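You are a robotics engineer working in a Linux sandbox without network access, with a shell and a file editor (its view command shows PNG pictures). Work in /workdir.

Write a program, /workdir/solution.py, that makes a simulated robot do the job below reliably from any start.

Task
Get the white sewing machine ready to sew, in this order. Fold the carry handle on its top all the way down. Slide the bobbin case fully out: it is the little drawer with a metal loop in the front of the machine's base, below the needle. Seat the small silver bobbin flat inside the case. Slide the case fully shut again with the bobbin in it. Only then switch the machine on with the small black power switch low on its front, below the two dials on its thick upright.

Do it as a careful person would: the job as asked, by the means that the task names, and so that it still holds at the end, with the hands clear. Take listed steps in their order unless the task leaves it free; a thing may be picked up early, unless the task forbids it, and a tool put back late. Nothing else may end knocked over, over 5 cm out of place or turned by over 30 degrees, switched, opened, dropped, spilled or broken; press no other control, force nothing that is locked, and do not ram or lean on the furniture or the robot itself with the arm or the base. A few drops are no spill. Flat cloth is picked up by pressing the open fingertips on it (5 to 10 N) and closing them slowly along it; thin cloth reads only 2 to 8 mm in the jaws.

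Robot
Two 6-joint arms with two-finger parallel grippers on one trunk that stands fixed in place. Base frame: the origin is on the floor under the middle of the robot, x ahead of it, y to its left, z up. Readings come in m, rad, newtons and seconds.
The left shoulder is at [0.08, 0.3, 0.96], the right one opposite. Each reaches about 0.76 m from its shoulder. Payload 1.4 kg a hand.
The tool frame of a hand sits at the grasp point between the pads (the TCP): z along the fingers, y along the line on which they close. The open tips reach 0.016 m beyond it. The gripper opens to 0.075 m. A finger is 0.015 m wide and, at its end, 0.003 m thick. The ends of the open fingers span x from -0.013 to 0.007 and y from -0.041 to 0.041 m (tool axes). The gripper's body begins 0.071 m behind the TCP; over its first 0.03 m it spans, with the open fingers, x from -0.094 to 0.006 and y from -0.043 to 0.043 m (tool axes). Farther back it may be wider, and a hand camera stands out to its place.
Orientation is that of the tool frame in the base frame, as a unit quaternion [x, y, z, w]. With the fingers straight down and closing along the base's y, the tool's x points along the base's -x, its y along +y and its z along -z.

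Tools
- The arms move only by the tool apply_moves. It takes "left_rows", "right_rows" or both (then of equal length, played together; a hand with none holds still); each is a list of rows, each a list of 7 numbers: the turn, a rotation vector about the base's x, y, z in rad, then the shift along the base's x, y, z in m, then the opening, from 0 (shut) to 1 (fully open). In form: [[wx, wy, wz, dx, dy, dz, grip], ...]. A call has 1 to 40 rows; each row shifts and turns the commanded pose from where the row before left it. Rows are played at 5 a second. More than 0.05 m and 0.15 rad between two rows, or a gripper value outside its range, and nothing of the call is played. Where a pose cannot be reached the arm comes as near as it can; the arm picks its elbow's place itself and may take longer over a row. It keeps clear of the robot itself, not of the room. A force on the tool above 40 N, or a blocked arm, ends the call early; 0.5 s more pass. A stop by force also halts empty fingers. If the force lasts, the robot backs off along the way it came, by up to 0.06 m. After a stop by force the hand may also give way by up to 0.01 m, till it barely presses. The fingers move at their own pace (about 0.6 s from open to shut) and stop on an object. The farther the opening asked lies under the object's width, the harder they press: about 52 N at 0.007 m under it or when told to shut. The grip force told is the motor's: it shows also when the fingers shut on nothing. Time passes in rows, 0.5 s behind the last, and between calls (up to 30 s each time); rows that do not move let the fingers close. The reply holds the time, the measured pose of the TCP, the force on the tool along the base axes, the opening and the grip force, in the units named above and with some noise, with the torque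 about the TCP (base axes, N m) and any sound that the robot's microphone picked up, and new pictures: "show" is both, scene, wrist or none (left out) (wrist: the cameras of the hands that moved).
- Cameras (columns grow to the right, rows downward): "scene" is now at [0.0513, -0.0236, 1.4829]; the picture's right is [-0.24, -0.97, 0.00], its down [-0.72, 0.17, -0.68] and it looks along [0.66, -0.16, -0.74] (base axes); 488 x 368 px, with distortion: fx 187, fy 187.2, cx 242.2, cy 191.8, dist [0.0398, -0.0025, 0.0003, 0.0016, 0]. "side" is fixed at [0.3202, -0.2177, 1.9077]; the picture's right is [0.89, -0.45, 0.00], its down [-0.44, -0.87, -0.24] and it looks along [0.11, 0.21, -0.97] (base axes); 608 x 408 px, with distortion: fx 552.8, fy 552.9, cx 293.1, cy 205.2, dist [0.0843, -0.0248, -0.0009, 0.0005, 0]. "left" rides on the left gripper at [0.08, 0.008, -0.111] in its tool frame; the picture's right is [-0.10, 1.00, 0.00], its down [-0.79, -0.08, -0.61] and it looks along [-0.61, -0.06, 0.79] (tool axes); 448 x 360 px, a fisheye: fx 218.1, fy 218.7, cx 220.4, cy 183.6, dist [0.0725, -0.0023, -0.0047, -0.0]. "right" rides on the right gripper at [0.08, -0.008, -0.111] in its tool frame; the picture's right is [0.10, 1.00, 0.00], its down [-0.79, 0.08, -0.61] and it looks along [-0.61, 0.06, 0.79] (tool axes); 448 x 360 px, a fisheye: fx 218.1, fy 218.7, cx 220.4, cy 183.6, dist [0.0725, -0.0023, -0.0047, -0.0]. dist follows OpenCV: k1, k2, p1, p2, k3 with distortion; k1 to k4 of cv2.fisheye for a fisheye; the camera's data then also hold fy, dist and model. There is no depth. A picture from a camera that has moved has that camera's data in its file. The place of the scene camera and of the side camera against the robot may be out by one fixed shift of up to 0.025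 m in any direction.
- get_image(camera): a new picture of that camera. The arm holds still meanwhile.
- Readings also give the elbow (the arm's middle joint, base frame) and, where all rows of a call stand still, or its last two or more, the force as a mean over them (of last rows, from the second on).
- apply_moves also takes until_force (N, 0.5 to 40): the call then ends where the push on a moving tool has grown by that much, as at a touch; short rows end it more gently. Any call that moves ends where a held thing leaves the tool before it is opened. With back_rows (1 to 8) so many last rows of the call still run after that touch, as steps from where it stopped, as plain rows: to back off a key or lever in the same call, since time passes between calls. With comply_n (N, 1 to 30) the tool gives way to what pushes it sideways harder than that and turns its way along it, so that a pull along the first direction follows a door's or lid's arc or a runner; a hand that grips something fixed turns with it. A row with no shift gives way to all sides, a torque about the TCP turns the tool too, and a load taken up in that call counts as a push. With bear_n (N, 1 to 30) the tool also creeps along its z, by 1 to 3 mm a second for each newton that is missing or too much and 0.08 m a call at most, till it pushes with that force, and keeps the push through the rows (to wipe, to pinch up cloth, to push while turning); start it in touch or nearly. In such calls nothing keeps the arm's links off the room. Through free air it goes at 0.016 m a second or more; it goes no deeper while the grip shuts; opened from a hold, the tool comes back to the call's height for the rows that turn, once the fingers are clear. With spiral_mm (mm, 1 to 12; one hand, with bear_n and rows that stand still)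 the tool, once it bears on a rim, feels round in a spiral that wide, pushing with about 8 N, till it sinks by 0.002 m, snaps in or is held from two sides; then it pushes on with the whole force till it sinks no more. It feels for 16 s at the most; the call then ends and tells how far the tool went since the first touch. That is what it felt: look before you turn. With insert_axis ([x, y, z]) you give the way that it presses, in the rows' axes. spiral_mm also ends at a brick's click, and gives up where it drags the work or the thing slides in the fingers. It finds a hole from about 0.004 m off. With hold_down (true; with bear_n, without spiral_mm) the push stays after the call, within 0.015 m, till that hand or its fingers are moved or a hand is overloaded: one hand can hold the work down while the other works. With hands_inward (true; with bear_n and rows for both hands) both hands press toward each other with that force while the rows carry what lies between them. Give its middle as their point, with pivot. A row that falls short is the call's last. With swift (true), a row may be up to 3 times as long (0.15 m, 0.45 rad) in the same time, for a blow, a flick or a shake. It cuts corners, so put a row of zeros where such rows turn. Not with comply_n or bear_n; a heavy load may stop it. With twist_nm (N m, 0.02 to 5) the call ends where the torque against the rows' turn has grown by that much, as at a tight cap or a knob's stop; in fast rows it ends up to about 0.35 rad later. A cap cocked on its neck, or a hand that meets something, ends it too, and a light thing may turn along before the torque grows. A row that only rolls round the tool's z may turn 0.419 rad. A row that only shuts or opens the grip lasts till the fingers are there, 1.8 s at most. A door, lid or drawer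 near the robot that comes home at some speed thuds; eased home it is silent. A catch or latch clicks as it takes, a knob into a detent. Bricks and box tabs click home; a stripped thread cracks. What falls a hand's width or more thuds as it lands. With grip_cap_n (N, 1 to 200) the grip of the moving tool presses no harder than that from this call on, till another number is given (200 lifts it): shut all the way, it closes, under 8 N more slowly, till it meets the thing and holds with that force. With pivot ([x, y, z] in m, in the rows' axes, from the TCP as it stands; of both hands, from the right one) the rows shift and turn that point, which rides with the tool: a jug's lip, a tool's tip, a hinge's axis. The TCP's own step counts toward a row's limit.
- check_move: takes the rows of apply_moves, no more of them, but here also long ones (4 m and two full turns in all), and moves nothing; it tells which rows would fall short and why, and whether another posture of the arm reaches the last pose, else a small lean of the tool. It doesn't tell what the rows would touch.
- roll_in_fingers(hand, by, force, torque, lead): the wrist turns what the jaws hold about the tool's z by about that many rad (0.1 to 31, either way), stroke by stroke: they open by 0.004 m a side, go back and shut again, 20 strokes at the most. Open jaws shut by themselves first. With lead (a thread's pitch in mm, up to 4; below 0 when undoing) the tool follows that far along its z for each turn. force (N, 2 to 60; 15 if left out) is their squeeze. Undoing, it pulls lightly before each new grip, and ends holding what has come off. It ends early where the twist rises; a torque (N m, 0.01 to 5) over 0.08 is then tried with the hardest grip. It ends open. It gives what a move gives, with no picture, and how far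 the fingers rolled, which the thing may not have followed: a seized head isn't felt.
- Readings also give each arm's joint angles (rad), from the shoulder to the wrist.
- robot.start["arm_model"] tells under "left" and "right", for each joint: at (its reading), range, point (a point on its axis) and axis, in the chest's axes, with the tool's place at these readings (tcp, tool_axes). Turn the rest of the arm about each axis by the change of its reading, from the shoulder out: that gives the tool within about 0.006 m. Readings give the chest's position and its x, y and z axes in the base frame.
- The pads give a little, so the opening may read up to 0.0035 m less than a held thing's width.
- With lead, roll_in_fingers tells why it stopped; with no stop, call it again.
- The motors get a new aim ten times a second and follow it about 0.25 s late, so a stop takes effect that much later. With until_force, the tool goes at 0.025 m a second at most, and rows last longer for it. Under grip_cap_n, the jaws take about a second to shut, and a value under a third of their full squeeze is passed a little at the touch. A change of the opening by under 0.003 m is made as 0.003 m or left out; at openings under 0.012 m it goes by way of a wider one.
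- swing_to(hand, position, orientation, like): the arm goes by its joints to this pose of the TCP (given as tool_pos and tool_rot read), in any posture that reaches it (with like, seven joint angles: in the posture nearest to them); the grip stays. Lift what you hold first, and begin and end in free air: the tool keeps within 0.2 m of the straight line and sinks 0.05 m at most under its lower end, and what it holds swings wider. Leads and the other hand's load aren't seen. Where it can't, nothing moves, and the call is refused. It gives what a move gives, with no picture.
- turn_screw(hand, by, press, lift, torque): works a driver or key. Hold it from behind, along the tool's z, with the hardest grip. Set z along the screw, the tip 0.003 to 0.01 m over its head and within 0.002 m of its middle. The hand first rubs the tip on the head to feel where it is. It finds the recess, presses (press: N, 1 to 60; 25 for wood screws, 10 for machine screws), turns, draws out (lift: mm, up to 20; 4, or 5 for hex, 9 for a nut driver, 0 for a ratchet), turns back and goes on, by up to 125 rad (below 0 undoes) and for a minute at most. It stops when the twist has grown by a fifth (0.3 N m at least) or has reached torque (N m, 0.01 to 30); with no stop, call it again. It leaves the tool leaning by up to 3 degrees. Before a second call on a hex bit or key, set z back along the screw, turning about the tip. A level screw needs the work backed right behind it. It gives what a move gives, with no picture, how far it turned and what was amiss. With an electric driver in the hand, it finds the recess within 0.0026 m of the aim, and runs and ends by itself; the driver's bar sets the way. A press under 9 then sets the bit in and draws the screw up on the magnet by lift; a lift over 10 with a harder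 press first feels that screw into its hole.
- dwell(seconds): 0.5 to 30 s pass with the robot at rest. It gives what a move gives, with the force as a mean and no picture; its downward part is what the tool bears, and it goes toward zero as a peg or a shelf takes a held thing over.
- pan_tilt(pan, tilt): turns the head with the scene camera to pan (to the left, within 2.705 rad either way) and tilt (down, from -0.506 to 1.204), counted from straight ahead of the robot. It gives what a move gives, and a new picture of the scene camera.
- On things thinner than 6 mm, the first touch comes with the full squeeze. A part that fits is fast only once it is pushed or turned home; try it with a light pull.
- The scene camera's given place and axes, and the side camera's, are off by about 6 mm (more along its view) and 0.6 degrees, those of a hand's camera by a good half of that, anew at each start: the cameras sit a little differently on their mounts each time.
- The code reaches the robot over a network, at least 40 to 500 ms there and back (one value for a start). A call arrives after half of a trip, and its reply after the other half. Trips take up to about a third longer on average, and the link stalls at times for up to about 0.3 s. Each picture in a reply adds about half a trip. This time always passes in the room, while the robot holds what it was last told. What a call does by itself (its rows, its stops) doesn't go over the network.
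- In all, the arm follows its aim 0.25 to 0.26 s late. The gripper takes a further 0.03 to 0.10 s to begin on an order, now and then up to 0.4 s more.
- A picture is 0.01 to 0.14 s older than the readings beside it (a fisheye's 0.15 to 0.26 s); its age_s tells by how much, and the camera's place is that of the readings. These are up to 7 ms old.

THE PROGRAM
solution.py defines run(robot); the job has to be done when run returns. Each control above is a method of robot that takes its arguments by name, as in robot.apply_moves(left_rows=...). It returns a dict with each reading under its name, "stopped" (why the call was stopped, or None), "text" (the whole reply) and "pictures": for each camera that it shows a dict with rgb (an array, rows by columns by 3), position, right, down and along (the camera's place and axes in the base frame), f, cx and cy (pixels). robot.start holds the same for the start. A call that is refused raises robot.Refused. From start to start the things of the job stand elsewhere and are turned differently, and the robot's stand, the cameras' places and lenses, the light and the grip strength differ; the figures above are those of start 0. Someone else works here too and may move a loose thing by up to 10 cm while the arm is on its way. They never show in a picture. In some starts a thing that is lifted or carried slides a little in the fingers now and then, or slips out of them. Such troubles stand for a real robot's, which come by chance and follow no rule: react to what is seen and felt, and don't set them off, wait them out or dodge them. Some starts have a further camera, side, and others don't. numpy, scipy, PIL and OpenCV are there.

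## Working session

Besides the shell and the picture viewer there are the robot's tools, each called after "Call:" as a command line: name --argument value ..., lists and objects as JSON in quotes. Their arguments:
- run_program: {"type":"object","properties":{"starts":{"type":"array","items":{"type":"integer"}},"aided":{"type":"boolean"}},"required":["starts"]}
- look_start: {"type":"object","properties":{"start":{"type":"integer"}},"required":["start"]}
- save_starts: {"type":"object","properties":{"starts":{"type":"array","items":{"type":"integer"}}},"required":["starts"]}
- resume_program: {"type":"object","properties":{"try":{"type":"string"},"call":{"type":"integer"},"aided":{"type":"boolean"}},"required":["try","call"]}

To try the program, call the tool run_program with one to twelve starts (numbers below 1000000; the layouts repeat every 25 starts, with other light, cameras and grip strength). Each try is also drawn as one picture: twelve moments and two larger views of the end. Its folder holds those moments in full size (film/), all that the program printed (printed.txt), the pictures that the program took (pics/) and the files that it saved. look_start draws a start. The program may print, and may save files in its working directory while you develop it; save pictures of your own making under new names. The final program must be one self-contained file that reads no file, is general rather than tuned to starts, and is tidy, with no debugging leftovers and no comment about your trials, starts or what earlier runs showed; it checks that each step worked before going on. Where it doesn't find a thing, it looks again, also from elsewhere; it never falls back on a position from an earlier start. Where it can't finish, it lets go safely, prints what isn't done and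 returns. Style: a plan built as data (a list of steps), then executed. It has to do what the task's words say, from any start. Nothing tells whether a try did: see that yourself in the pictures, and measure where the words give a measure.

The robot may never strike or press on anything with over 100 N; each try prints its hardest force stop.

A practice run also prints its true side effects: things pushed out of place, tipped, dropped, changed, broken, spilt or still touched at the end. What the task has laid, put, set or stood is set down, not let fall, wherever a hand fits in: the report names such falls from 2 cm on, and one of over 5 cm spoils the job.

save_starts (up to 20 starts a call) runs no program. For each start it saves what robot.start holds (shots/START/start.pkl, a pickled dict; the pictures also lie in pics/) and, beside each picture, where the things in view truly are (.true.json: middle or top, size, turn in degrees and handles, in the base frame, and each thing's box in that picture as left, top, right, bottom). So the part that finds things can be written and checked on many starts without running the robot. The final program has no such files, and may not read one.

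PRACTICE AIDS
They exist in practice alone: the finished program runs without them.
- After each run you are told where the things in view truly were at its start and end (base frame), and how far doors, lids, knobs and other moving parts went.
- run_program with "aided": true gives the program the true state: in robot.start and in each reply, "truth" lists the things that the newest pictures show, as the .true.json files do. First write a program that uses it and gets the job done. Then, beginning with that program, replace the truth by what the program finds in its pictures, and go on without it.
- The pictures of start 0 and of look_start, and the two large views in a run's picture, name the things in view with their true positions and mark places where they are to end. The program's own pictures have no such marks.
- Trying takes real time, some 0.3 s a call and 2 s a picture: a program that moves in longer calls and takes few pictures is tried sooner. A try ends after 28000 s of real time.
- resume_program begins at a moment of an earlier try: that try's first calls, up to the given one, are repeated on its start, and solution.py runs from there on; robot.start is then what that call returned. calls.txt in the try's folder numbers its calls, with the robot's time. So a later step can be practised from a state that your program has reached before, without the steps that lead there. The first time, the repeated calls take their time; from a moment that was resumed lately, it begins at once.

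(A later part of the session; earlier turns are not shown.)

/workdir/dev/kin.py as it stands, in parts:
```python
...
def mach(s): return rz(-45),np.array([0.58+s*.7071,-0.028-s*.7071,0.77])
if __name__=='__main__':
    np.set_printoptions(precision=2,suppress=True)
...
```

```bash
cd /workdir; cat > dev/head.py <<'E'
import numpy as np, pickle, time
from scipy.spatial.transform import Rotation as Rot
np.set_printoptions(precision=4,suppress=True,linewidth=160)
def rz(a): return Rot.from_euler('z',a,degrees=True).as_matrix()
def tool(head,pitch,roll=0):
    return rz(head)@Rot.from_euler('y',-pitch,degrees=True).as_matrix()@np.diag([-1.,1,-1])@rz(roll)
class X:
    def __init__(s,robot):
        s.r=robot; s.last=robot.start; s.log=[]
        s.cmd={h:s.pose(h) for h in('left','right')}; s.grip={h:min(1,s.last[h+'_width']/0.075) for h in s.cmd}
        T={t['name']:t for t in s.things(robot.start)}; m=T['sewing machine']
        s.Rm=rz(m['yaw']); s.tm=np.array([*m['centre'][:2],0.77]); s.T=T
    def things(s,r):
        t=r['truth']; return t['things'] if isinstance(t,dict) else t
    def pose(s,h): return np.array(s.last[h+'_tool_pos']),Rot.from_quat(s.last[h+'_tool_rot']).as_matrix()
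    def note(s,r,tag):
        s.last=r; s.log.append((tag,r))
    def go(s,h,p,o,grip=None,step=0.03,tag='',hold=0,**kw):
        p=s.Rm@np.array(p)+s.tm; R=s.Rm@(tool(*o) if len(np.shape(o))==1 else o)
        if grip is not None: s.grip[h]=grip
        p0,R0=s.cmd[h]; w=Rot.from_matrix(R@R0.T).as_rotvec(); d=p-p0
        n=int(max(1,np.ceil(np.linalg.norm(d)/step),np.ceil(np.linalg.norm(w)/0.12)))
        rows=[[*(w/n),*(d/n),s.grip[h]]]*n+[[0]*6+[s.grip[h]]]*hold
        r=s.r.apply_moves(**{h+'_rows':rows},**kw); s.note(r,tag); s.cmd[h]=(p,R)
        pm,Rm=s.pose(h)
        print(tag,h,'t',r['time_s'],'at',s.Rm.T@(pm-s.tm),'err',s.Rm.T@(pm-p)*1000,np.degrees(s.Rm.T@Rot.from_matrix(Rm@R.T).as_rotvec()).round(2),'F',(s.Rm.T@r[h+'_contact_force']).round(1),'w',r[h+'_width'],r[h+'_finger_force'],r['stopped'])
        return r
    def pic(s,c,tag=''):
        r=s.r.get_image(camera=c); s.log.append((tag,r)); return r
    def save(s): pickle.dump(s.log,open('log.pkl','wb'))
E
cat dev/head.py > solution.py; cat >> solution.py <<'E'
def run(robot):
    x=X(robot)
    print(type(robot.start['truth']))
    try:
        views=[([-0.05,-0.30,0.16],(90,40)),([-0.135,-0.20,0.12],(90,20)),([-0.135,-0.15,0.08],(90,30)),([-0.135,-0.125,0.06],(90,35)),([-0.05,-0.2,0.14],(90,55)),([0.1,-0.18,0.12],(75,60)),([0.135,-0.13,0.10],(65,65)),([0.0,-0.2,0.2],(90,60)),([0.0,-0.18,0.33],(90,55)),([0.0,-0.13,0.38],(90,65))]
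        for i,(p,o) in enumerate(views):
            r=x.go('right',p,o,tag=f'r{i}',grip=1.0 if i<3 else 0.4 if i<5 else 0.0)
            if i==0: print(r['text'])
            r=x.pic('right',f'pic r{i}')
            if i==0: print(r['text'],list(r))
        x.go('right',[-0.05,-0.30,0.2],(90,40))
        views=[([-0.33,0.0,0.12],(0,10)),([-0.33,-0.1,0.10],(0,20)),([-0.22,-0.13,0.09],(10,30)),([-0.15,-0.13,0.075],(15,30))]
        for i,(p,o) in enumerate(views):
            r=x.go('left',p,o,tag=f'l{i}')
            r=x.pic('left',f'pic l{i}')
        x.pic('scene');x.pic('side');x.pic('right')
    finally: x.save()
E
```

```text
(no output)
```

Call:
run_program --starts '[0]' --aided true

```text
start 0: the program ran to its end; ended at 29 s after 32 calls; force stops 0; side effects: sewing machine carry handle was not taken as far as it goes; picture: runs/003_start0/film.png
truly, at the start (base frame, m): sewing machine carry handle middle [0.583, -0.018, 1.095], turned to 0.0 degrees (shut 0.0, open 85.0); bobbin case middle [0.436, 0.019, 0.806], slid to 0.0 (shut 0.0, open 0.052); bobbin middle [0.282, 0.194, 0.776], turned -61.0 degrees; sewing machine bobbin case top [0.445, 0.028, 0.803], turned -45.0 degrees; sewing machine power middle [0.639, -0.188, 0.865], slid to 0.0 (shut 0.0, open 0.01); sewing machine length dial middle [0.621, -0.178, 0.92], turned to 100.0 degrees (shut 0.0, open 150.0); presser foot lever middle [0.504, 0.053, 0.898], slid to 0.0 (shut 0.0, open 0.012); sewing machine start key middle [0.437, 0.041, 0.955], slid to -0.0 (shut 0.0, open 0.003); sewing machine stitch dial middle [0.62, -0.179, 0.995], turned to 0.0 degrees (shut 0.0, open 110.0); sewing machine reverse key middle [0.462, 0.016, 0.955], slid to -0.0 (shut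 0.0, open 0.003); sewing machine tension dial middle [0.493, -0.03, 1.02], turned to 50.0 degrees (shut 0.0, open 100.0); sewing machine middle [0.58, -0.028, 0.916], turned -45.0 degrees; sewing machine plug middle [0.749, -0.296, 0.88], turned -135.0 degrees; sewing machine handwheel middle [0.733, -0.181, 0.995], turned to 0.0 degrees (shut 0.0, open 360.0); sewing machine cord middle [0.76, -0.232, 0.789]; thread spool middle [0.682, -0.081, 1.09], turned 135.0 degrees
truly, at the end (base frame, m): sewing machine carry handle middle [0.583, -0.018, 1.095], turned to 0.0 degrees (shut 0.0, open 85.0); bobbin case middle [0.436, 0.019, 0.806], slid to 0.0 (shut 0.0, open 0.052); bobbin middle [0.282, 0.194, 0.776], turned -61.0 degrees; sewing machine bobbin case top [0.445, 0.028, 0.803], turned -45.0 degrees; sewing machine power middle [0.639, -0.188, 0.865], slid to 0.0 (shut 0.0, open 0.01); sewing machine start key middle [0.437, 0.041, 0.955], slid to -0.0 (shut 0.0, open 0.003); sewing machine reverse key middle [0.462, 0.016, 0.955], slid to -0.0 (shut 0.0, open 0.003); presser foot lever middle [0.504, 0.053, 0.898], slid to 0.0 (shut 0.0, open 0.012); sewing machine tension dial middle [0.493, -0.03, 1.02], turned to 50.0 degrees (shut 0.0, open 100.0); sewing machine middle [0.58, -0.028, 0.916], turned -45.0 degrees; sewing machine stitch dial middle [0.62, -0.179, 0.995], turned to 0.0 degrees (shut 0.0, open 110.0); sewing machine length dial middle [0.621, -0.178, 0.92], turned to 100.0 degrees (shut 0.0, open 150.0); thread spool middle [0.682, -0.081, 1.09], turned 135.0 degrees; sewing machine handwheel middle [0.733, -0.181, 0.995], turned to -0.0 degrees (shut 0.0, open 360.0); sewing machine plug middle [0.749, -0.296, 0.88], turned -135.0 degrees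; sewing machine cord middle [0.76, -0.232, 0.789]
truly, parts that move: sewing machine carry handle turns from 0 (shut) to 85 (open) degrees: 0 at the start, 0 to 0 on the way, 0 at the end; bobbin case slides from 0 (shut) to 52 (open) mm: 0 at the start, 0 to 0 on the way, 0 at the end; sewing machine power slides from 0 (shut) to 10 (open) mm: 0 at the start, 0 to 0 on the way, 0 at the end; sewing machine length dial turns from 0 (shut) to 150 (open) degrees: 100 at the start, 100 to 100 on the way, 100 at the end; presser foot lever slides from 0 (shut) to 12 (open) mm: 0 at the start, 0 to 0 on the way, 0 at the end; sewing machine start key slides from 0 (shut) to 3 (open) mm: -0 at the start, -0 to -0 on the way, -0 at the end; sewing machine stitch dial turns from 0 (shut) to 110 (open) degrees: 0 at the start, 0 to 0 on the way, 0 at the end; sewing machine reverse key slides from 0 (shut) to 3 (open) mm: -0 at the start, -0 to -0 on the way, -0 at the end
idth: 0.075
left_finger_force: 0.1
left_joint angles: [0.005, 0.466, 0.0, 1.627, 1.047, 1.58, -0.003]
left_elbow: [0.1992, 0.2991, 1.196]
right_tool_pos: [0.3332, -0.2066, 0.9294]
right_tool_rot: [-0.356, 0.871, 0.129, 0.313]
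right_contact_force: [1.2, 0.0, 1.3]
right_moment: [-0.09, 0.13, -0.14]
right_width: 0.075
right_finger_force: 0.1
right_joint angles: [0.188, -0.307, 0.0, 2.379, 0.468, 1.21, -0.473]
right_elbow: [0.001, -0.3109, 1.212]
right joints allow a turn about the tool's z of: [2.793, -1.571]
chest position: [-0.0001, -0.0001, 0.9601]
chest axes: [[1.0, 0.0, 0.0], [0.0, 1.0, 0.0], [0.0, 0.0, 1.0]]
head pan, tilt: [-0.237, 0.829]
taken ['stopped', 'text', 'taken', 'truth', 'pictures']
r1 right t 4.6 at [-0.1356 -0.2009  0.1207] err [-0.5524 -0.889   0.7   ] [ 0.34 -0.04  0.52] F [ 0.5 -7.1 -1.9] w 0.075 0.1 None
r2 right t 6.0 at [-0.1328 -0.1488  0.0864] err [2.2053 1.2247 6.4   ] [ 0.61 -0.63 -0.07] F [ 0.8 -2.4  2.3] w 0.075 0.1 None
r3 right t 7.9 at [-0.1327 -0.1245  0.065 ] err [2.2761 0.4785 5.    ] [ 0.29 -0.6  -0.14] F [ 0.6 -0.8  1.6] w 0.0304 0.1 None
r4 right t 9.8 at [-0.0489 -0.1992  0.1378] err [ 1.1389  0.808  -2.2   ] [-0.78  0.22 -0.52] F [1.3 3.3 1.1] w 0.0304 0.0 None
r5 right t 12.0 at [ 0.0978 -0.1788  0.1218] err [-2.2071  1.1727  1.8   ] [-0.14 -0.11  0.43] F [0.9 1.2 0.3] w 0.0 36.7 None
r6 right t 13.4 at [ 0.133  -0.1327  0.1008] err [-1.9932 -2.7239  0.8   ] [-0.22 -0.07  0.23] F [-3.8 -5.8  3.4] w 0.0 37.4 None
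r7 right t 15.6 at [ 0.0029 -0.1981  0.1996] err [ 2.8991  1.9394 -0.4   ] [-0.03 -0.07 -0.68] F [ 2.8  1.5 -1.9] w 0.0 37.1 None
r8 right t 17.5 at [-0.0008 -0.1817  0.3293] err [-0.8485 -1.7264 -0.7   ] [0.49 0.07 0.06] F [-3.4 -3.8 -4. ] w 0.0 37.5 None
r9 right t 19.0 at [ 0.0006 -0.1351  0.3793] err [ 0.6364 -5.1281 -0.7   ] [-0.64 -0.06 -0.33] F [-2.7 -5.9 -4.4] w 0.0 37.4 None
 right t 21.6 at [-0.0514 -0.2956  0.2016] err [-1.4067  4.3587  1.6   ] [0.25 0.2  0.28] F [1.3 3.6 2.3] w 0.0 37.4 None
l0 left t 23.7 at [-0.3304  0.0018  0.1185] err [-0.431   1.7678 -1.5   ] [0.04 0.48 0.67] F [ 3.5  2.5 -0.7] w 0.075 0.0 None
l1 left t 25.4 at [-0.3303 -0.1001  0.0994] err [-0.2896 -0.0556 -0.6   ] [-0.48  0.47 -0.2 ] F [6.1 2.3 0.8] w 0.075 0.1 None
l2 left t 27.1 at [-0.2239 -0.1306  0.0899] err [-3.9407 -0.6026 -0.1   ] [-0.09  0.3  -0.31] F [-4.2  1.4  0.2] w 0.075 0.1 None
l3 left t 28.5 at [-0.1521 -0.1298  0.0769] err [-2.0987  0.2459  1.9   ] [-0.18 -0.52 -0.23] F [-4.6 -0.2  0.1] w 0.075 0.1 None
```

```bash
cd /workdir; ls runs/003_start0 runs/003_start0/pics | head -80; head -30 runs/003_start0/printed.txt | cut -c1-200; cat > dev/mos.py <<'E'
import cv2, sys, numpy as np, os
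def mosaic(ims,cols,out,labels=None):
    H=max(i.shape[0] for i in ims);W=max(i.shape[1] for i in ims)
    rows=(len(ims)+cols-1)//cols
    o=np.zeros((rows*H,cols*W,3),np.uint8)
    for k,i in enumerate(ims):
        i=i.copy()
        if labels: cv2.putText(i,str(labels[k]),(5,18),0,0.55,(0,255,255),1)
        o[k//cols*H:k//cols*H+i.shape[0],k%cols*W:k%cols*W+i.shape[1]]=i
    cv2.imwrite(out,o)
if __name__=='__main__':
    out,cols,sc=sys.argv[1],int(sys.argv[2]),float(sys.argv[3]); fs=sys.argv[4:]
    mosaic([cv2.resize(cv2.imread(f),None,fx=sc,fy=sc,interpolation=cv2.INTER_CUBIC) for f in fs],cols,out,[os.path.basename(f) for f in fs])
E
python3 dev/mos.py dev/a.png 3 1.3 $(ls runs/003_start0/pics/*right.png | sed -n 2,10p)
```

```text
runs/003_start0:
calls.txt
film
film.png
log.pkl
pics
printed.txt
solution.py

runs/003_start0/pics:
000_left.json
000_left.png
000_right.json
000_right.png
000_scene.json
000_scene.png
000_side.json
000_side.png
002_right.json
002_right.png
004_right.json
004_right.png
007_right.json
007_right.png
009_right.json
009_right.png
011_right.json
011_right.png
014_right.json
014_right.png
016_right.json
016_right.png
018_right.json
018_right.png
021_right.json
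021_right.png
023_right.json
023_right.png
027_left.json
027_left.png
029_left.json
029_left.png
031_left.json
031_left.png
033_left.json
033_left.png
034_scene.json
034_scene.png
035_side.json
035_side.png
036_right.json
036_right.png
<class 'list'>
r0 right t 2.6 at [-0.0482 -0.3008  0.1594] err [ 1.7753 -0.8032 -0.6   ] [-0.42  0.11 -0.5 ] F [0.8 0.8 1.3] w 0.075 0.1 None
time_s: 2.6
left_tool_pos: [0.3975, 0.2995, 0.8856]
left_tool_rot: [0.005, 1.0, 0.004, 0.002]
left_contact_force: [-0.1, -0.7, 0.8]
left_moment: [0.0, 0.04, -0.01]
left_width: 0.075
left_finger_force: 0.1
left_joint angles: [0.005, 0.466, 0.0, 1.627, 1.047, 1.58, -0.003]
left_elbow: [0.1992, 0.2991, 1.196]
right_tool_pos: [0.3332, -0.2066, 0.9294]
right_tool_rot: [-0.356, 0.871, 0.129, 0.313]
right_contact_force: [1.2, 0.0, 1.3]
right_moment: [-0.09, 0.13, -0.14]
right_width: 0.075
right_finger_force: 0.1
right_joint angles: [0.188, -0.307, 0.0, 2.379, 0.468, 1.21, -0.473]
right_elbow: [0.001, -0.3109, 1.212]
right joints allow a turn about the tool's z of: [2.793, -1.571]
chest position: [-0.0001, -0.0001, 0.9601]
chest axes: [[1.0, 0.0, 0.0], [0.0, 1.0, 0.0], [0.0, 0.0, 1.0]]
head pan, tilt: [-0.237, 0.829]
taken ['stopped', 'text', 'taken', 'truth', 'pictures']
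r1 right t 4.6 at [-0.1356 -0.2009  0.1207] err [-0.5524 -0.889   0.7   ] [ 0.34 -0.04  0.52] F [ 0.5 -7.1 -1.9] w 0.075 0.1 None
r2 right t 6.0 at [-0.1328 -0.1488  0.0864] err [2.2053 1.2247 6.4   ] [ 0.61 -0.63 -0.07] F [ 0.8 -2.4  2.3] w 0.075 0.1 None
r3 right t 7.9 at [-0.1327 -0.1245  0.065 ] err [2.2761 0.4785 5.    ] [ 0.29 -0.6  -0.14] F [ 0.6 -0.8  1.6] w 0.0304 0.1 None
r4 right t 9.8 at [-0.0489 -0.1992  0.1378] err [ 1.1389  0.808  -2.2   ] [-0.78  0.22 -0.52] F [1.3 3.3 1.1] w 0.0304 0.0 None
r5 right t 12.0 at [ 0.0978 -0.1788  0.1218] err [-2.2071  1.1727  1.8   ] [-0.14 -0.11  0.43] F [0.9 1.2 0.3] w 0.0 36.7 None
r6 right t 13.4 at [ 0.133  -0.1327  0.1008] err [-1.9932 -2.7239  0.8   ] [-0.22 -0.07  0.23] F [-3.8 -5.8  3.4] w 0.0 37.4 None
```

View /workdir/dev/a.png

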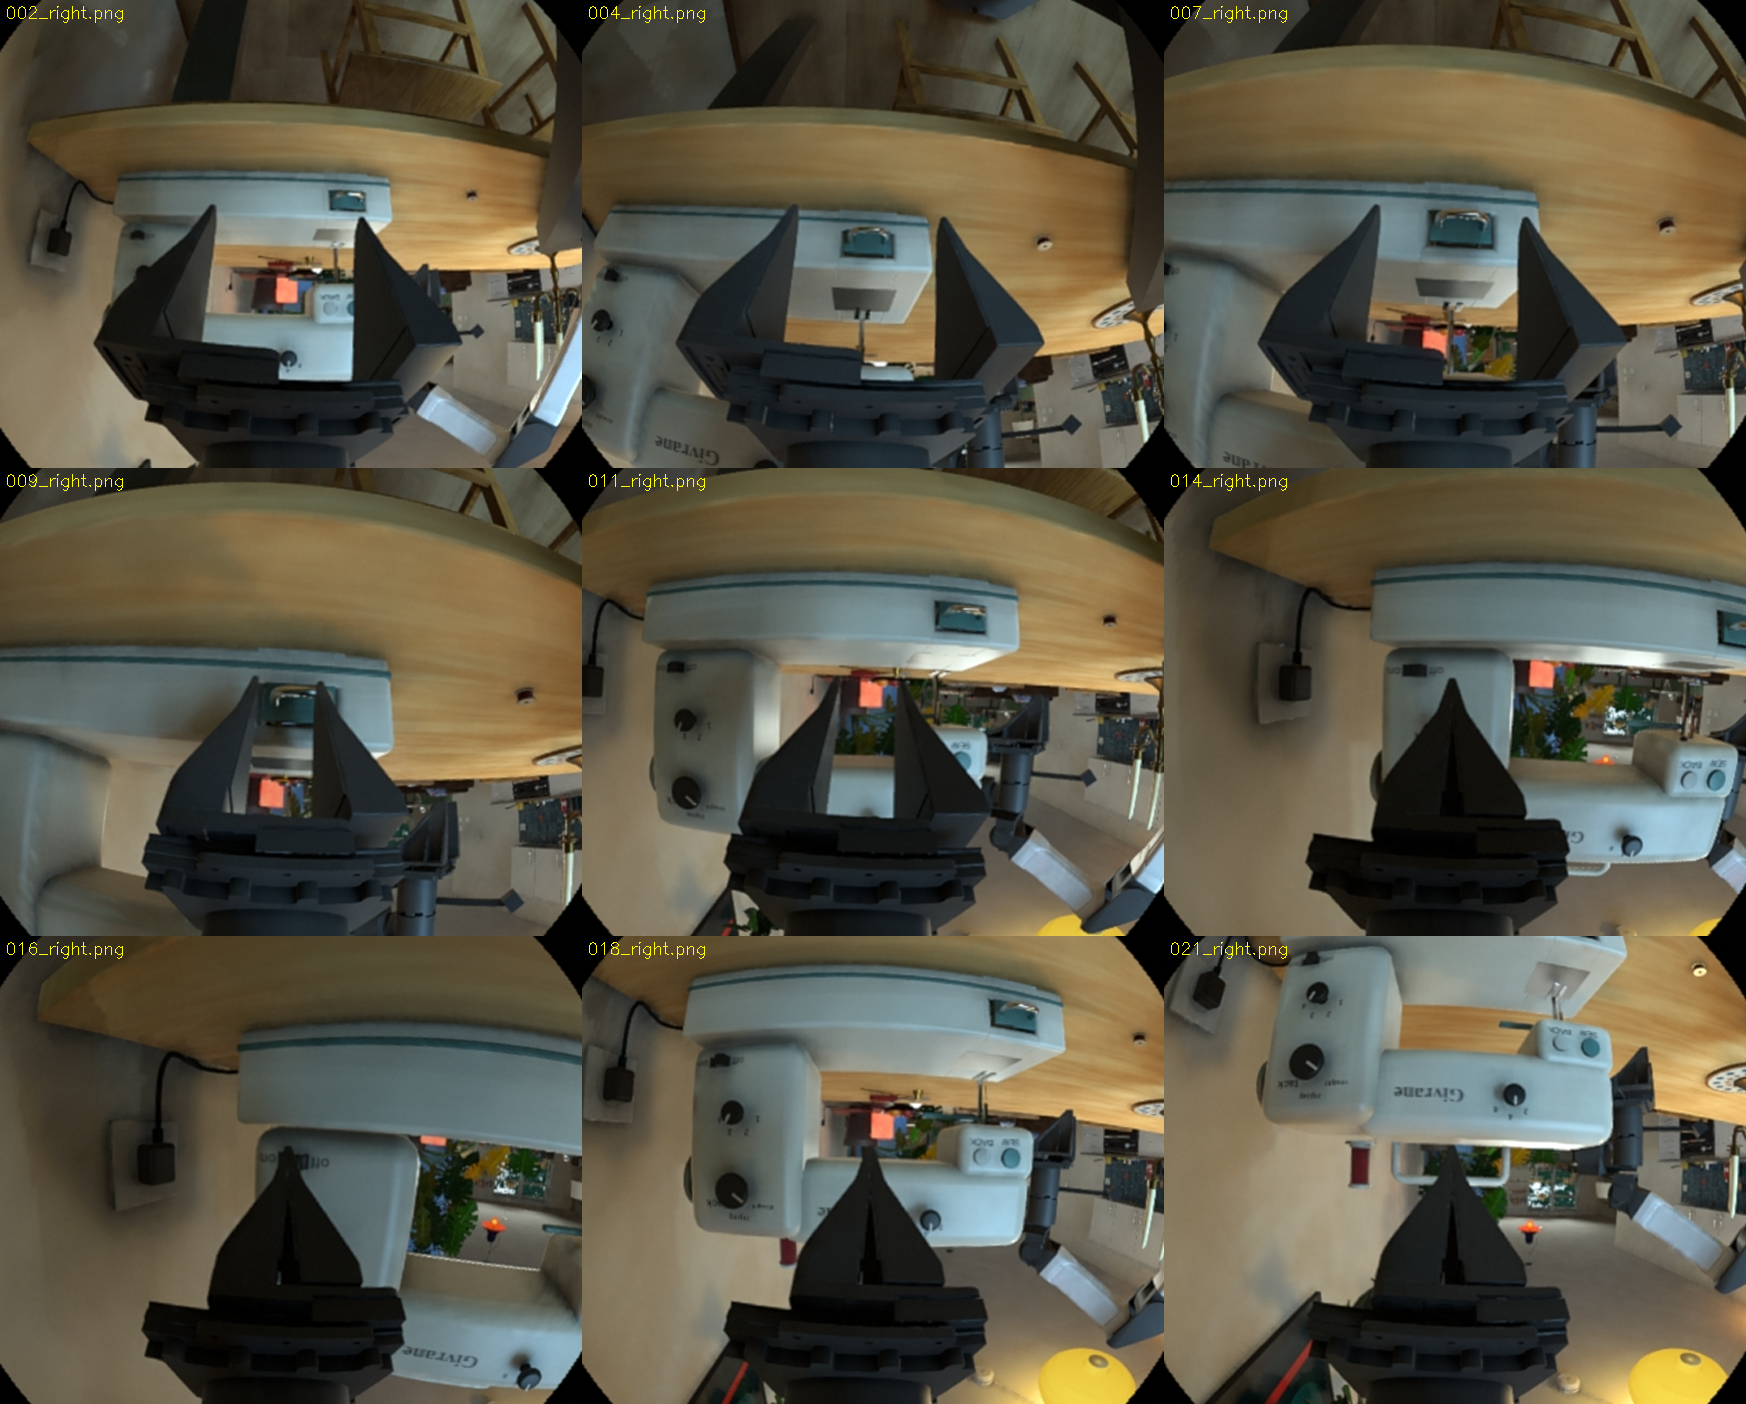

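```bash
cd /workdir; cat > dev/z.py <<'E'
import cv2,sys,numpy as np
sys.path.insert(0,'/workdir/dev')
from mos import mosaic
# z.py out cols size file:x,y,half ...
out,cols,size=sys.argv[1],int(sys.argv[2]),int(sys.argv[3]);ims=[];lab=[]
for a in sys.argv[4:]:
    f,c=a.split(':');x,y,h=map(int,c.split(','));im=cv2.imread(f)
    im=cv2.copyMakeBorder(im,h,h,h,h,0)[y:y+2*h,x:x+2*h]
    im=(255*(im/255.)**0.7).astype(np.uint8)
    ims.append(cv2.resize(im,(size,size),interpolation=cv2.INTER_CUBIC));lab.append(f.split('/')[-1]+' '+c)
mosaic(ims,cols,out,lab)
E
P=runs/003_start0/pics; python3 dev/mos.py dev/a.png 3 1.3 $P/027_left.png $P/029_left.png $P/031_left.png $P/033_left.png $P/023_right.png $P/036_right.png; python3 dev/z.py dev/b.png 3 560 $P/007_right.png:228,180,45 $P/009_right.png:228,180,45 $P/014_right.png:195,155,35 $P/007_right.png:386,173,20 $P/033_left.png:224,160,80 $P/018_right.png:330,65,35
```

```text
(no output)
```

View /workdir/dev/a.png

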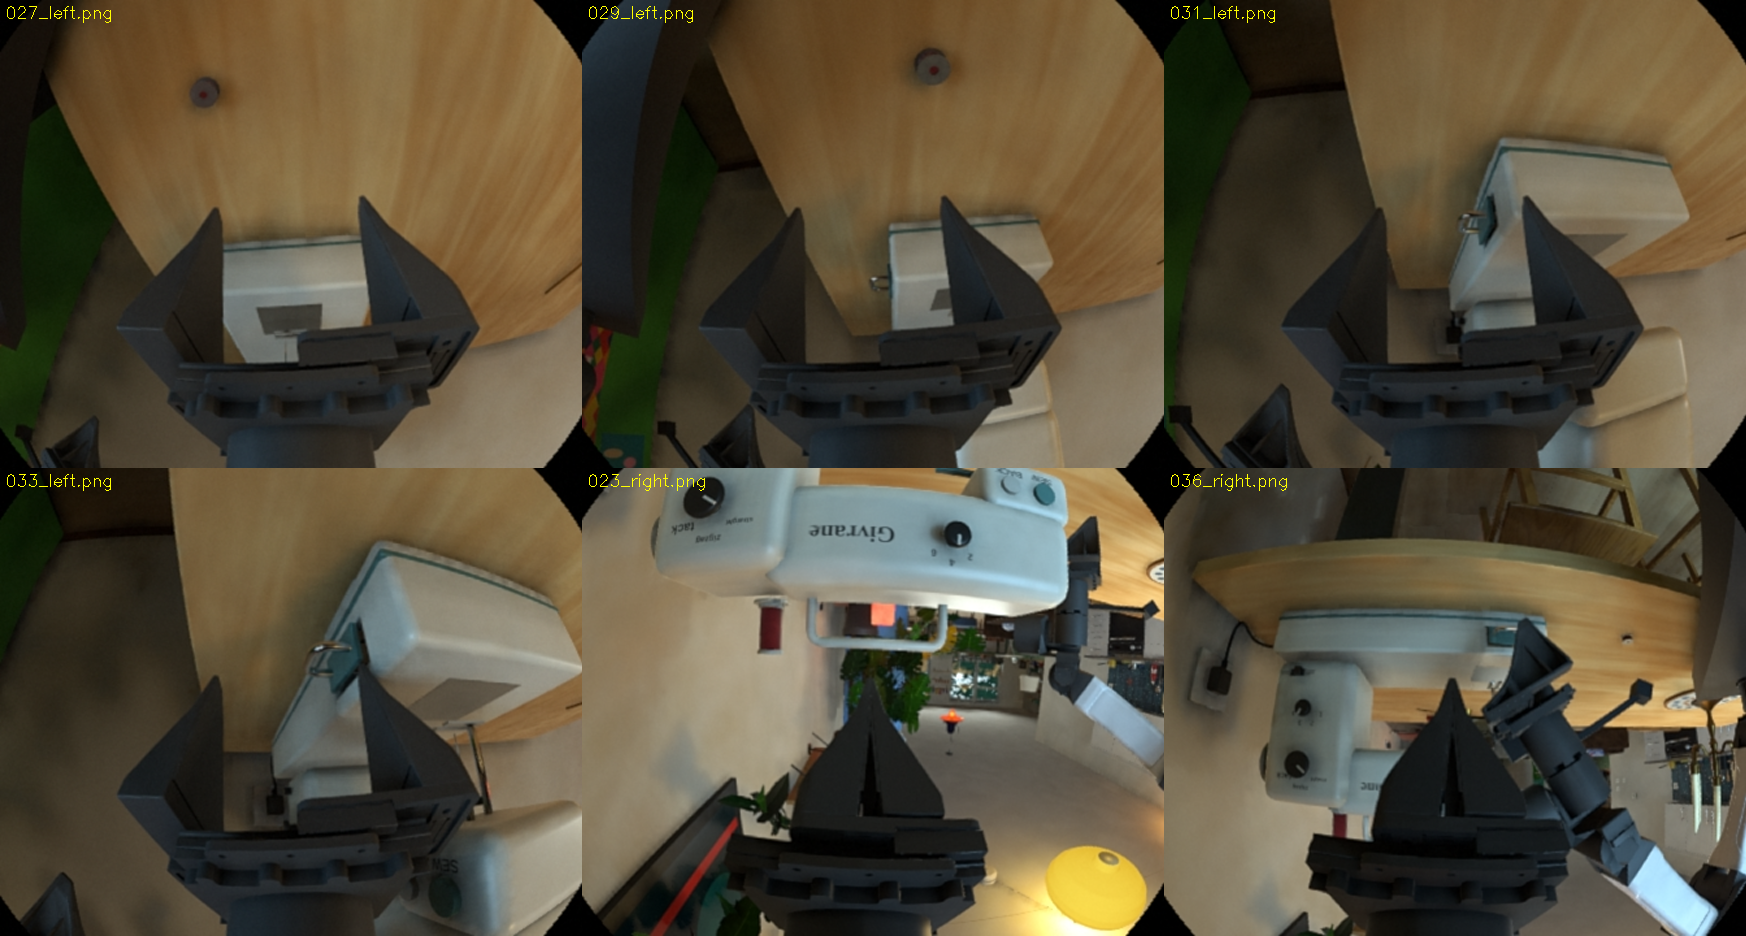

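View /workdir/dev/b.png

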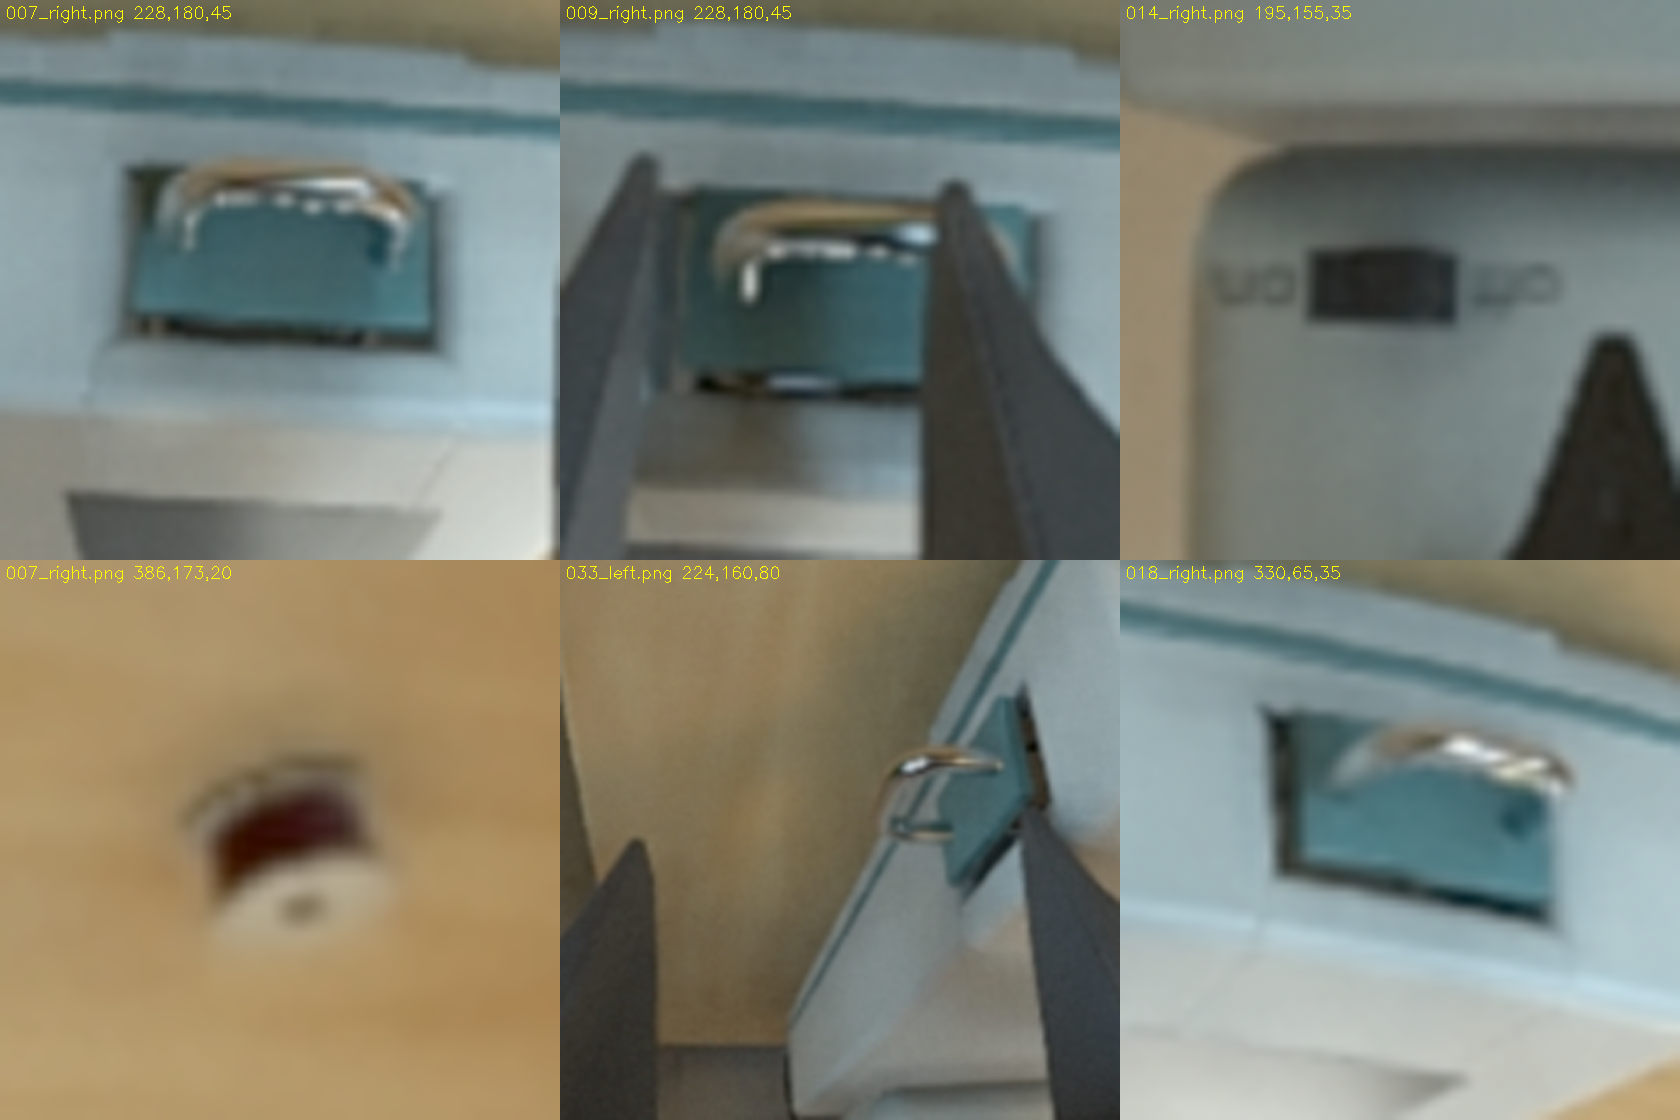

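```bash
cd /workdir; cat dev/head.py > solution.py; cat >> solution.py <<'E'
def run(robot):
    x=X(robot)
    def st():
        T={t['name']:t for t in x.things(x.log[-1][1])}
        print('    ',{k[-12:]:T[k]['now'] for k in('bobbin case','sewing machine power','sewing machine carry handle') if k in T})
    try:
        x.go('right',[-0.135,-0.20,0.12],(90,35),grip=0.7); x.pic('right')
        x.go('right',[-0.135,-0.13,0.06],(90,40)); x.pic('right')
        x.go('right',[-0.135,-0.108,0.045],(90,40),step=0.01); x.pic('right')
        x.go('right',[-0.135,-0.108,0.045],(90,40),grip=0,hold=4); x.pic('right');st()
        for y in(-0.118,-0.128,-0.14,-0.155,-0.165,-0.175):
            x.go('right',[-0.135,y,0.045],(90,40),step=0.004,hold=2); x.pic('right');st()
        x.go('right',[-0.135,-0.165,0.045],(90,40),step=0.004,grip=0.7,hold=3)
        x.go('right',[-0.135,-0.19,0.09],(90,35),grip=1); x.pic('right');st()
        for p,o in [([-0.135,-0.17,0.09],(90,10)),([-0.135,-0.13,0.075],(90,30)),([-0.135,-0.2,0.13],(90,0)),([-0.1,-0.2,0.1],(115,25)),([-0.135,-0.26,0.11],(90,45))]:
            x.go('right',p,o); x.pic('right')
        for p,o in [([-0.33,-0.1,0.10],(0,20)),([-0.2,-0.14,0.09],(10,20)),([-0.14,-0.125,0.08],(15,25))]:
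            x.go('left',p,o,grip=0.4); x.pic('left')
        x.pic('right')
        x.go('left',[-0.135,-0.17,0.11],(0,20),grip=0.0); x.pic('right'); x.pic('left')
        x.go('left',[-0.135,-0.17,0.11],(0,20,-80),grip=0.3); x.pic('right'); x.pic('left')
    finally: x.save()
E
```

```text
(no output)
```

Call:
run_program --starts '[1]' --aided true

```text
start 1: the program ran to its end; ended at 42 s after 46 calls; force stops 0; side effects: sewing machine carry handle was not taken as far as it goes; picture: runs/004_start1/film.png
truly, at the start (base frame, m): sewing machine carry handle middle [0.583, -0.018, 1.095], turned to 0.0 degrees (shut 0.0, open 85.0); bobbin case middle [0.436, 0.019, 0.806], slid to 0.0 (shut 0.0, open 0.052); bobbin middle [0.342, 0.13, 0.776], turned -170.0 degrees; sewing machine bobbin case top [0.445, 0.028, 0.803], turned -45.0 degrees; sewing machine power middle [0.639, -0.188, 0.865], slid to 0.0 (shut 0.0, open 0.01); sewing machine length dial middle [0.621, -0.178, 0.92], turned to 100.0 degrees (shut 0.0, open 150.0); sewing machine start key middle [0.437, 0.041, 0.955], slid to -0.0 (shut 0.0, open 0.003); presser foot lever middle [0.504, 0.053, 0.898], slid to 0.0 (shut 0.0, open 0.012); sewing machine stitch dial middle [0.62, -0.179, 0.995], turned to 0.0 degrees (shut 0.0, open 110.0); sewing machine reverse key middle [0.462, 0.016, 0.955], slid to -0.0 (shut 0.0, open 0.003); sewing machine tension dial middle [0.493, -0.03, 1.02], turned to 50.0 degrees (shut 0.0, open 100.0); sewing machine middle [0.58, -0.028, 0.916], turned -45.0 degrees; sewing machine plug middle [0.749, -0.296, 0.88], turned -135.0 degrees; sewing machine handwheel middle [0.733, -0.181, 0.995], turned to 0.0 degrees (shut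 0.0, open 360.0); sewing machine cord middle [0.76, -0.232, 0.789]; thread spool middle [0.682, -0.081, 1.09], turned 135.0 degrees
truly, at the end (base frame, m): sewing machine carry handle middle [0.584, -0.018, 1.095], turned to 0.0 degrees (shut 0.0, open 85.0); bobbin case middle [0.436, 0.019, 0.806], slid to 0.0 (shut 0.0, open 0.052); bobbin middle [0.342, 0.13, 0.776], turned -170.0 degrees; sewing machine bobbin case top [0.446, 0.028, 0.803], turned -45.0 degrees; sewing machine power middle [0.639, -0.188, 0.865], slid to 0.0 (shut 0.0, open 0.01); sewing machine start key middle [0.437, 0.041, 0.955], slid to -0.0 (shut 0.0, open 0.003); sewing machine reverse key middle [0.462, 0.016, 0.955], slid to -0.0 (shut 0.0, open 0.003); presser foot lever middle [0.505, 0.054, 0.898], slid to 0.0 (shut 0.0, open 0.012); sewing machine tension dial middle [0.493, -0.03, 1.02], turned to 50.0 degrees (shut 0.0, open 100.0); sewing machine middle [0.58, -0.028, 0.916], turned -45.0 degrees; sewing machine length dial middle [0.621, -0.178, 0.92], turned to 100.0 degrees (shut 0.0, open 150.0); sewing machine stitch dial middle [0.62, -0.179, 0.995], turned to 0.0 degrees (shut 0.0, open 110.0); thread spool middle [0.682, -0.081, 1.09], turned 135.0 degrees; sewing machine handwheel middle [0.733, -0.181, 0.995], turned to -0.0 degrees (shut 0.0, open 360.0)
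truly, parts that move: sewing machine carry handle turns from 0 (shut) to 85 (open) degrees: 0 at the start, 0 to 0 on the way, 0 at the end; bobbin case slides from 0 (shut) to 52 (open) mm: 0 at the start, 0 to 0 on the way, 0 at the end; sewing machine power slides from 0 (shut) to 10 (open) mm: 0 at the start, 0 to 0 on the way, 0 at the end; sewing machine length dial turns from 0 (shut) to 150 (open) degrees: 100 at the start, 100 to 100 on the way, 100 at the end; sewing machine start key slides from 0 (shut) to 3 (open) mm: -0 at the start, -0 to -0 on the way, -0 at the end; presser foot lever slides from 0 (shut) to 12 (open) mm: 0 at the start, 0 to 0 on the way, 0 at the end; sewing machine stitch dial turns from 0 (shut) to 110 (open) degrees: 0 at the start, 0 to 0 on the way, 0 at the end; sewing machine reverse key slides from 0 (shut) to 3 (open) mm: -0 at the start, -0 to -0 on the way, -0 at the end
4 None
     {'bobbin case': 0.0, 'achine power': 0.0, 'carry handle': 0.0}
 right t 13.1 at [-0.1447 -0.1545  0.0378] err [ -9.7448 -14.5028  -7.2   ] [-3.9   2.2   0.29] F [ 0.3  4.5 -1.2] w 0.0 40.4 None
     {'bobbin case': 0.0, 'achine power': 0.0, 'carry handle': 0.0}
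 right t 15.1 at [-0.1447 -0.1697  0.0387] err [ -9.674  -14.7056  -6.3   ] [-3.84  2.06  0.24] F [-0.4  3.2 -1.5] w 0.0 40.7 None
     {'bobbin case': 0.0, 'achine power': 0.0, 'carry handle': 0.0}
 right t 17.0 at [-0.1445 -0.1801  0.0398] err [ -9.4619 -15.1001  -5.2   ] [-3.73  2.05  0.13] F [ 0.1  3.9 -1.6] w 0.0 40.2 None
     {'bobbin case': 0.0, 'achine power': 0.0, 'carry handle': 0.0}
 right t 18.8 at [-0.1442 -0.19    0.0402] err [ -9.1791 -14.9996  -4.8   ] [-3.73  2.05  0.13] F [-1.3  2.6 -1.4] w 0.0 40.2 None
     {'bobbin case': 0.0, 'achine power': 0.0, 'carry handle': 0.0}
 right t 20.9 at [-0.1436 -0.1802  0.0437] err [ -8.6134 -15.2415  -1.3   ] [-2.89  1.82  0.18] F [-0.8 -2.6  1.2] w 0.0528 0.0 None
 right t 21.9 at [-0.145  -0.2079  0.0825] err [ -9.9569 -17.8894  -7.5   ] [-3.52  2.35  0.07] F [-2.8 -2.5 -2.1] w 0.0749 0.2 None
     {'bobbin case': 0.0, 'achine power': 0.0, 'carry handle': 0.0}
 right t 23.6 at [-0.1416 -0.1858  0.0899] err [ -6.6335 -15.757   -0.1   ] [-2.56  1.82 -0.56] F [-0.4 -4.5  0.2] w 0.0749 0.1 None
 right t 25.0 at [-0.1423 -0.1435  0.07  ] err [ -7.3406 -13.472   -5.    ] [-3.61  1.61 -0.4 ] F [ 0.4  6.6 -0.5] w 0.0749 0.1 None
 right t 26.9 at [-0.1423 -0.2157  0.1303] err [ -7.3406 -15.7383   0.3   ] [-2.81  1.91 -1.16] F [-0.3 -4.9 -1.9] w 0.0749 0.2 None
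 right t 29.0 at [-0.1088 -0.2143  0.0955] err [ -8.8237 -14.3241  -4.5   ] [-4.28  0.31 -0.19] F [-0.2  3.   0. ] w 0.0749 0.0 None
 right t 30.8 at [-0.1406 -0.2728  0.1077] err [ -5.5728 -12.8018  -2.3   ] [-3.45  2.    0.45] F [3.2 2.8 0.4] w 0.0749 0.0 None
 left t 33.3 at [-0.3299 -0.1015  0.0985] err [ 0.1347 -1.4698 -1.5   ] [-0.63  0.43  0.03] F [4.5 2.  1.1] w 0.03 0.1 None
 left t 35.1 at [-0.201  -0.1403  0.0931] err [-0.9597 -0.29    3.1   ] [-0.22 -0.3   0.07] F [-6.8  2.3 -0.7] w 0.03 0.0 None
 left t 36.6 at [-0.1441 -0.1286  0.0817] err [-4.1084 -3.552   1.7   ] [-0.25  0.38 -0.41] F [-6.9  0.1  0.1] w 0.03 0.0 None
 left t 38.3 at [-0.1362 -0.1698  0.1127] err [-1.1888  0.153   2.7   ] [ 0.07 -0.63  0.69] F [-5.2  0.7 -2. ] w 0.0 44.2 None
 left t 41.7 at [-0.1438 -0.17    0.1008] err [-8.8255  0.0115 -9.2   ] [ 0.62  2.49 -2.21] F [ 1.6  0.1 -0.6] w 0.022 0.1 None
```

```bash
cd /workdir; head -9 runs/004_start1/printed.txt | cut -c1-200; python3 dev/mos.py dev/a.png 3 1.2 $(ls runs/004_start1/pics/*right.png | sed -n 2,5p)  $(ls runs/004_start1/pics/*right.png | tail -2); python3 - <<'E'
import pickle
L=pickle.load(open('runs/004_start1/log.pkl','rb'))
for t,r in L[:8]:
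    if 'taken' not in r: print([l for l in r['text'].split('\n') if not l.startswith(('left','chest','head','right_'))], [k for k in r if not k.startswith(('left','right_'))])
E
```

```text
 right t 2.4 at [-0.1342 -0.2003  0.1187] err [ 0.7911 -0.2526 -1.3   ] [-0.76  0.18 -0.45] F [1.3 4.9 0.1] w 0.053 0.1 None
 right t 4.1 at [-0.1324 -0.1332  0.0621] err [ 2.6296 -3.2189  2.1   ] [-0.34 -0.08 -0.41] F [ 0.5 -6.7  0.6] w 0.053 0.1 None
 right t 5.5 at [-0.1341 -0.1119  0.0467] err [ 0.9326 -3.8643  1.7   ] [-0.38  0.12 -0.22] F [-0.8 -7.6  2. ] w 0.053 0.0 None
 right t 7.3 at [-0.1456 -0.1245  0.0413] err [-10.5933 -16.5215  -3.7   ] [-3.84  2.63  0.45] F [ 0.5  0.2 -0.7] w 0.0 40.8 stopped in row 3 (right hand): the held thing left the tool; the commanded 
     {'bobbin case': 0.0, 'achine power': 0.0, 'carry handle': 0.0}
 right t 9.2 at [-0.1457 -0.1333  0.0382] err [-10.7347 -15.2896  -6.8   ] [-3.9   2.39  0.52] F [ 0.4  3.7 -0.9] w 0.0 40.6 None
     {'bobbin case': 0.0, 'achine power': 0.0, 'carry handle': 0.0}
 right t 11.1 at [-0.1457 -0.1428  0.0383] err [-10.7347 -14.7649  -6.7   ] [-3.86  2.3   0.33] F [-0.9  4.5 -1.4] w 0.0 40.4 None
     {'bobbin case': 0.0, 'achine power': 0.0, 'carry handle': 0.0}
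['time_s: 2.4', "right joints allow a turn about the tool's z of: [2.269, -1.92]"] ['stopped', 'text', 'time_s', "right joints allow a turn about the tool's z of", 'chest position', 'chest axes', 'head pan, tilt', 'truth', 'pictures']
['time_s: 4.1', "right joints allow a turn about the tool's z of: [2.094, -1.92]"] ['stopped', 'text', 'time_s', "right joints allow a turn about the tool's z of", 'chest position', 'chest axes', 'head pan, tilt', 'truth', 'pictures']
['time_s: 5.5', "right joints allow a turn about the tool's z of: [2.094, -1.92]"] ['stopped', 'text', 'time_s', "right joints allow a turn about the tool's z of", 'chest position', 'chest axes', 'head pan, tilt', 'truth', 'pictures']
['time_s: 7.3', "right joints allow a turn about the tool's z of: [2.094, -1.92]", 'stopped in row 3 (right hand): the held thing left the tool; the commanded pose is now the measured one'] ['stopped', 'text', 'time_s', "right joints allow a turn about the tool's z of", 'chest position', 'chest axes', 'head pan, tilt', 'stopped in row 3 (right hand)', 'truth', 'pictures']
```

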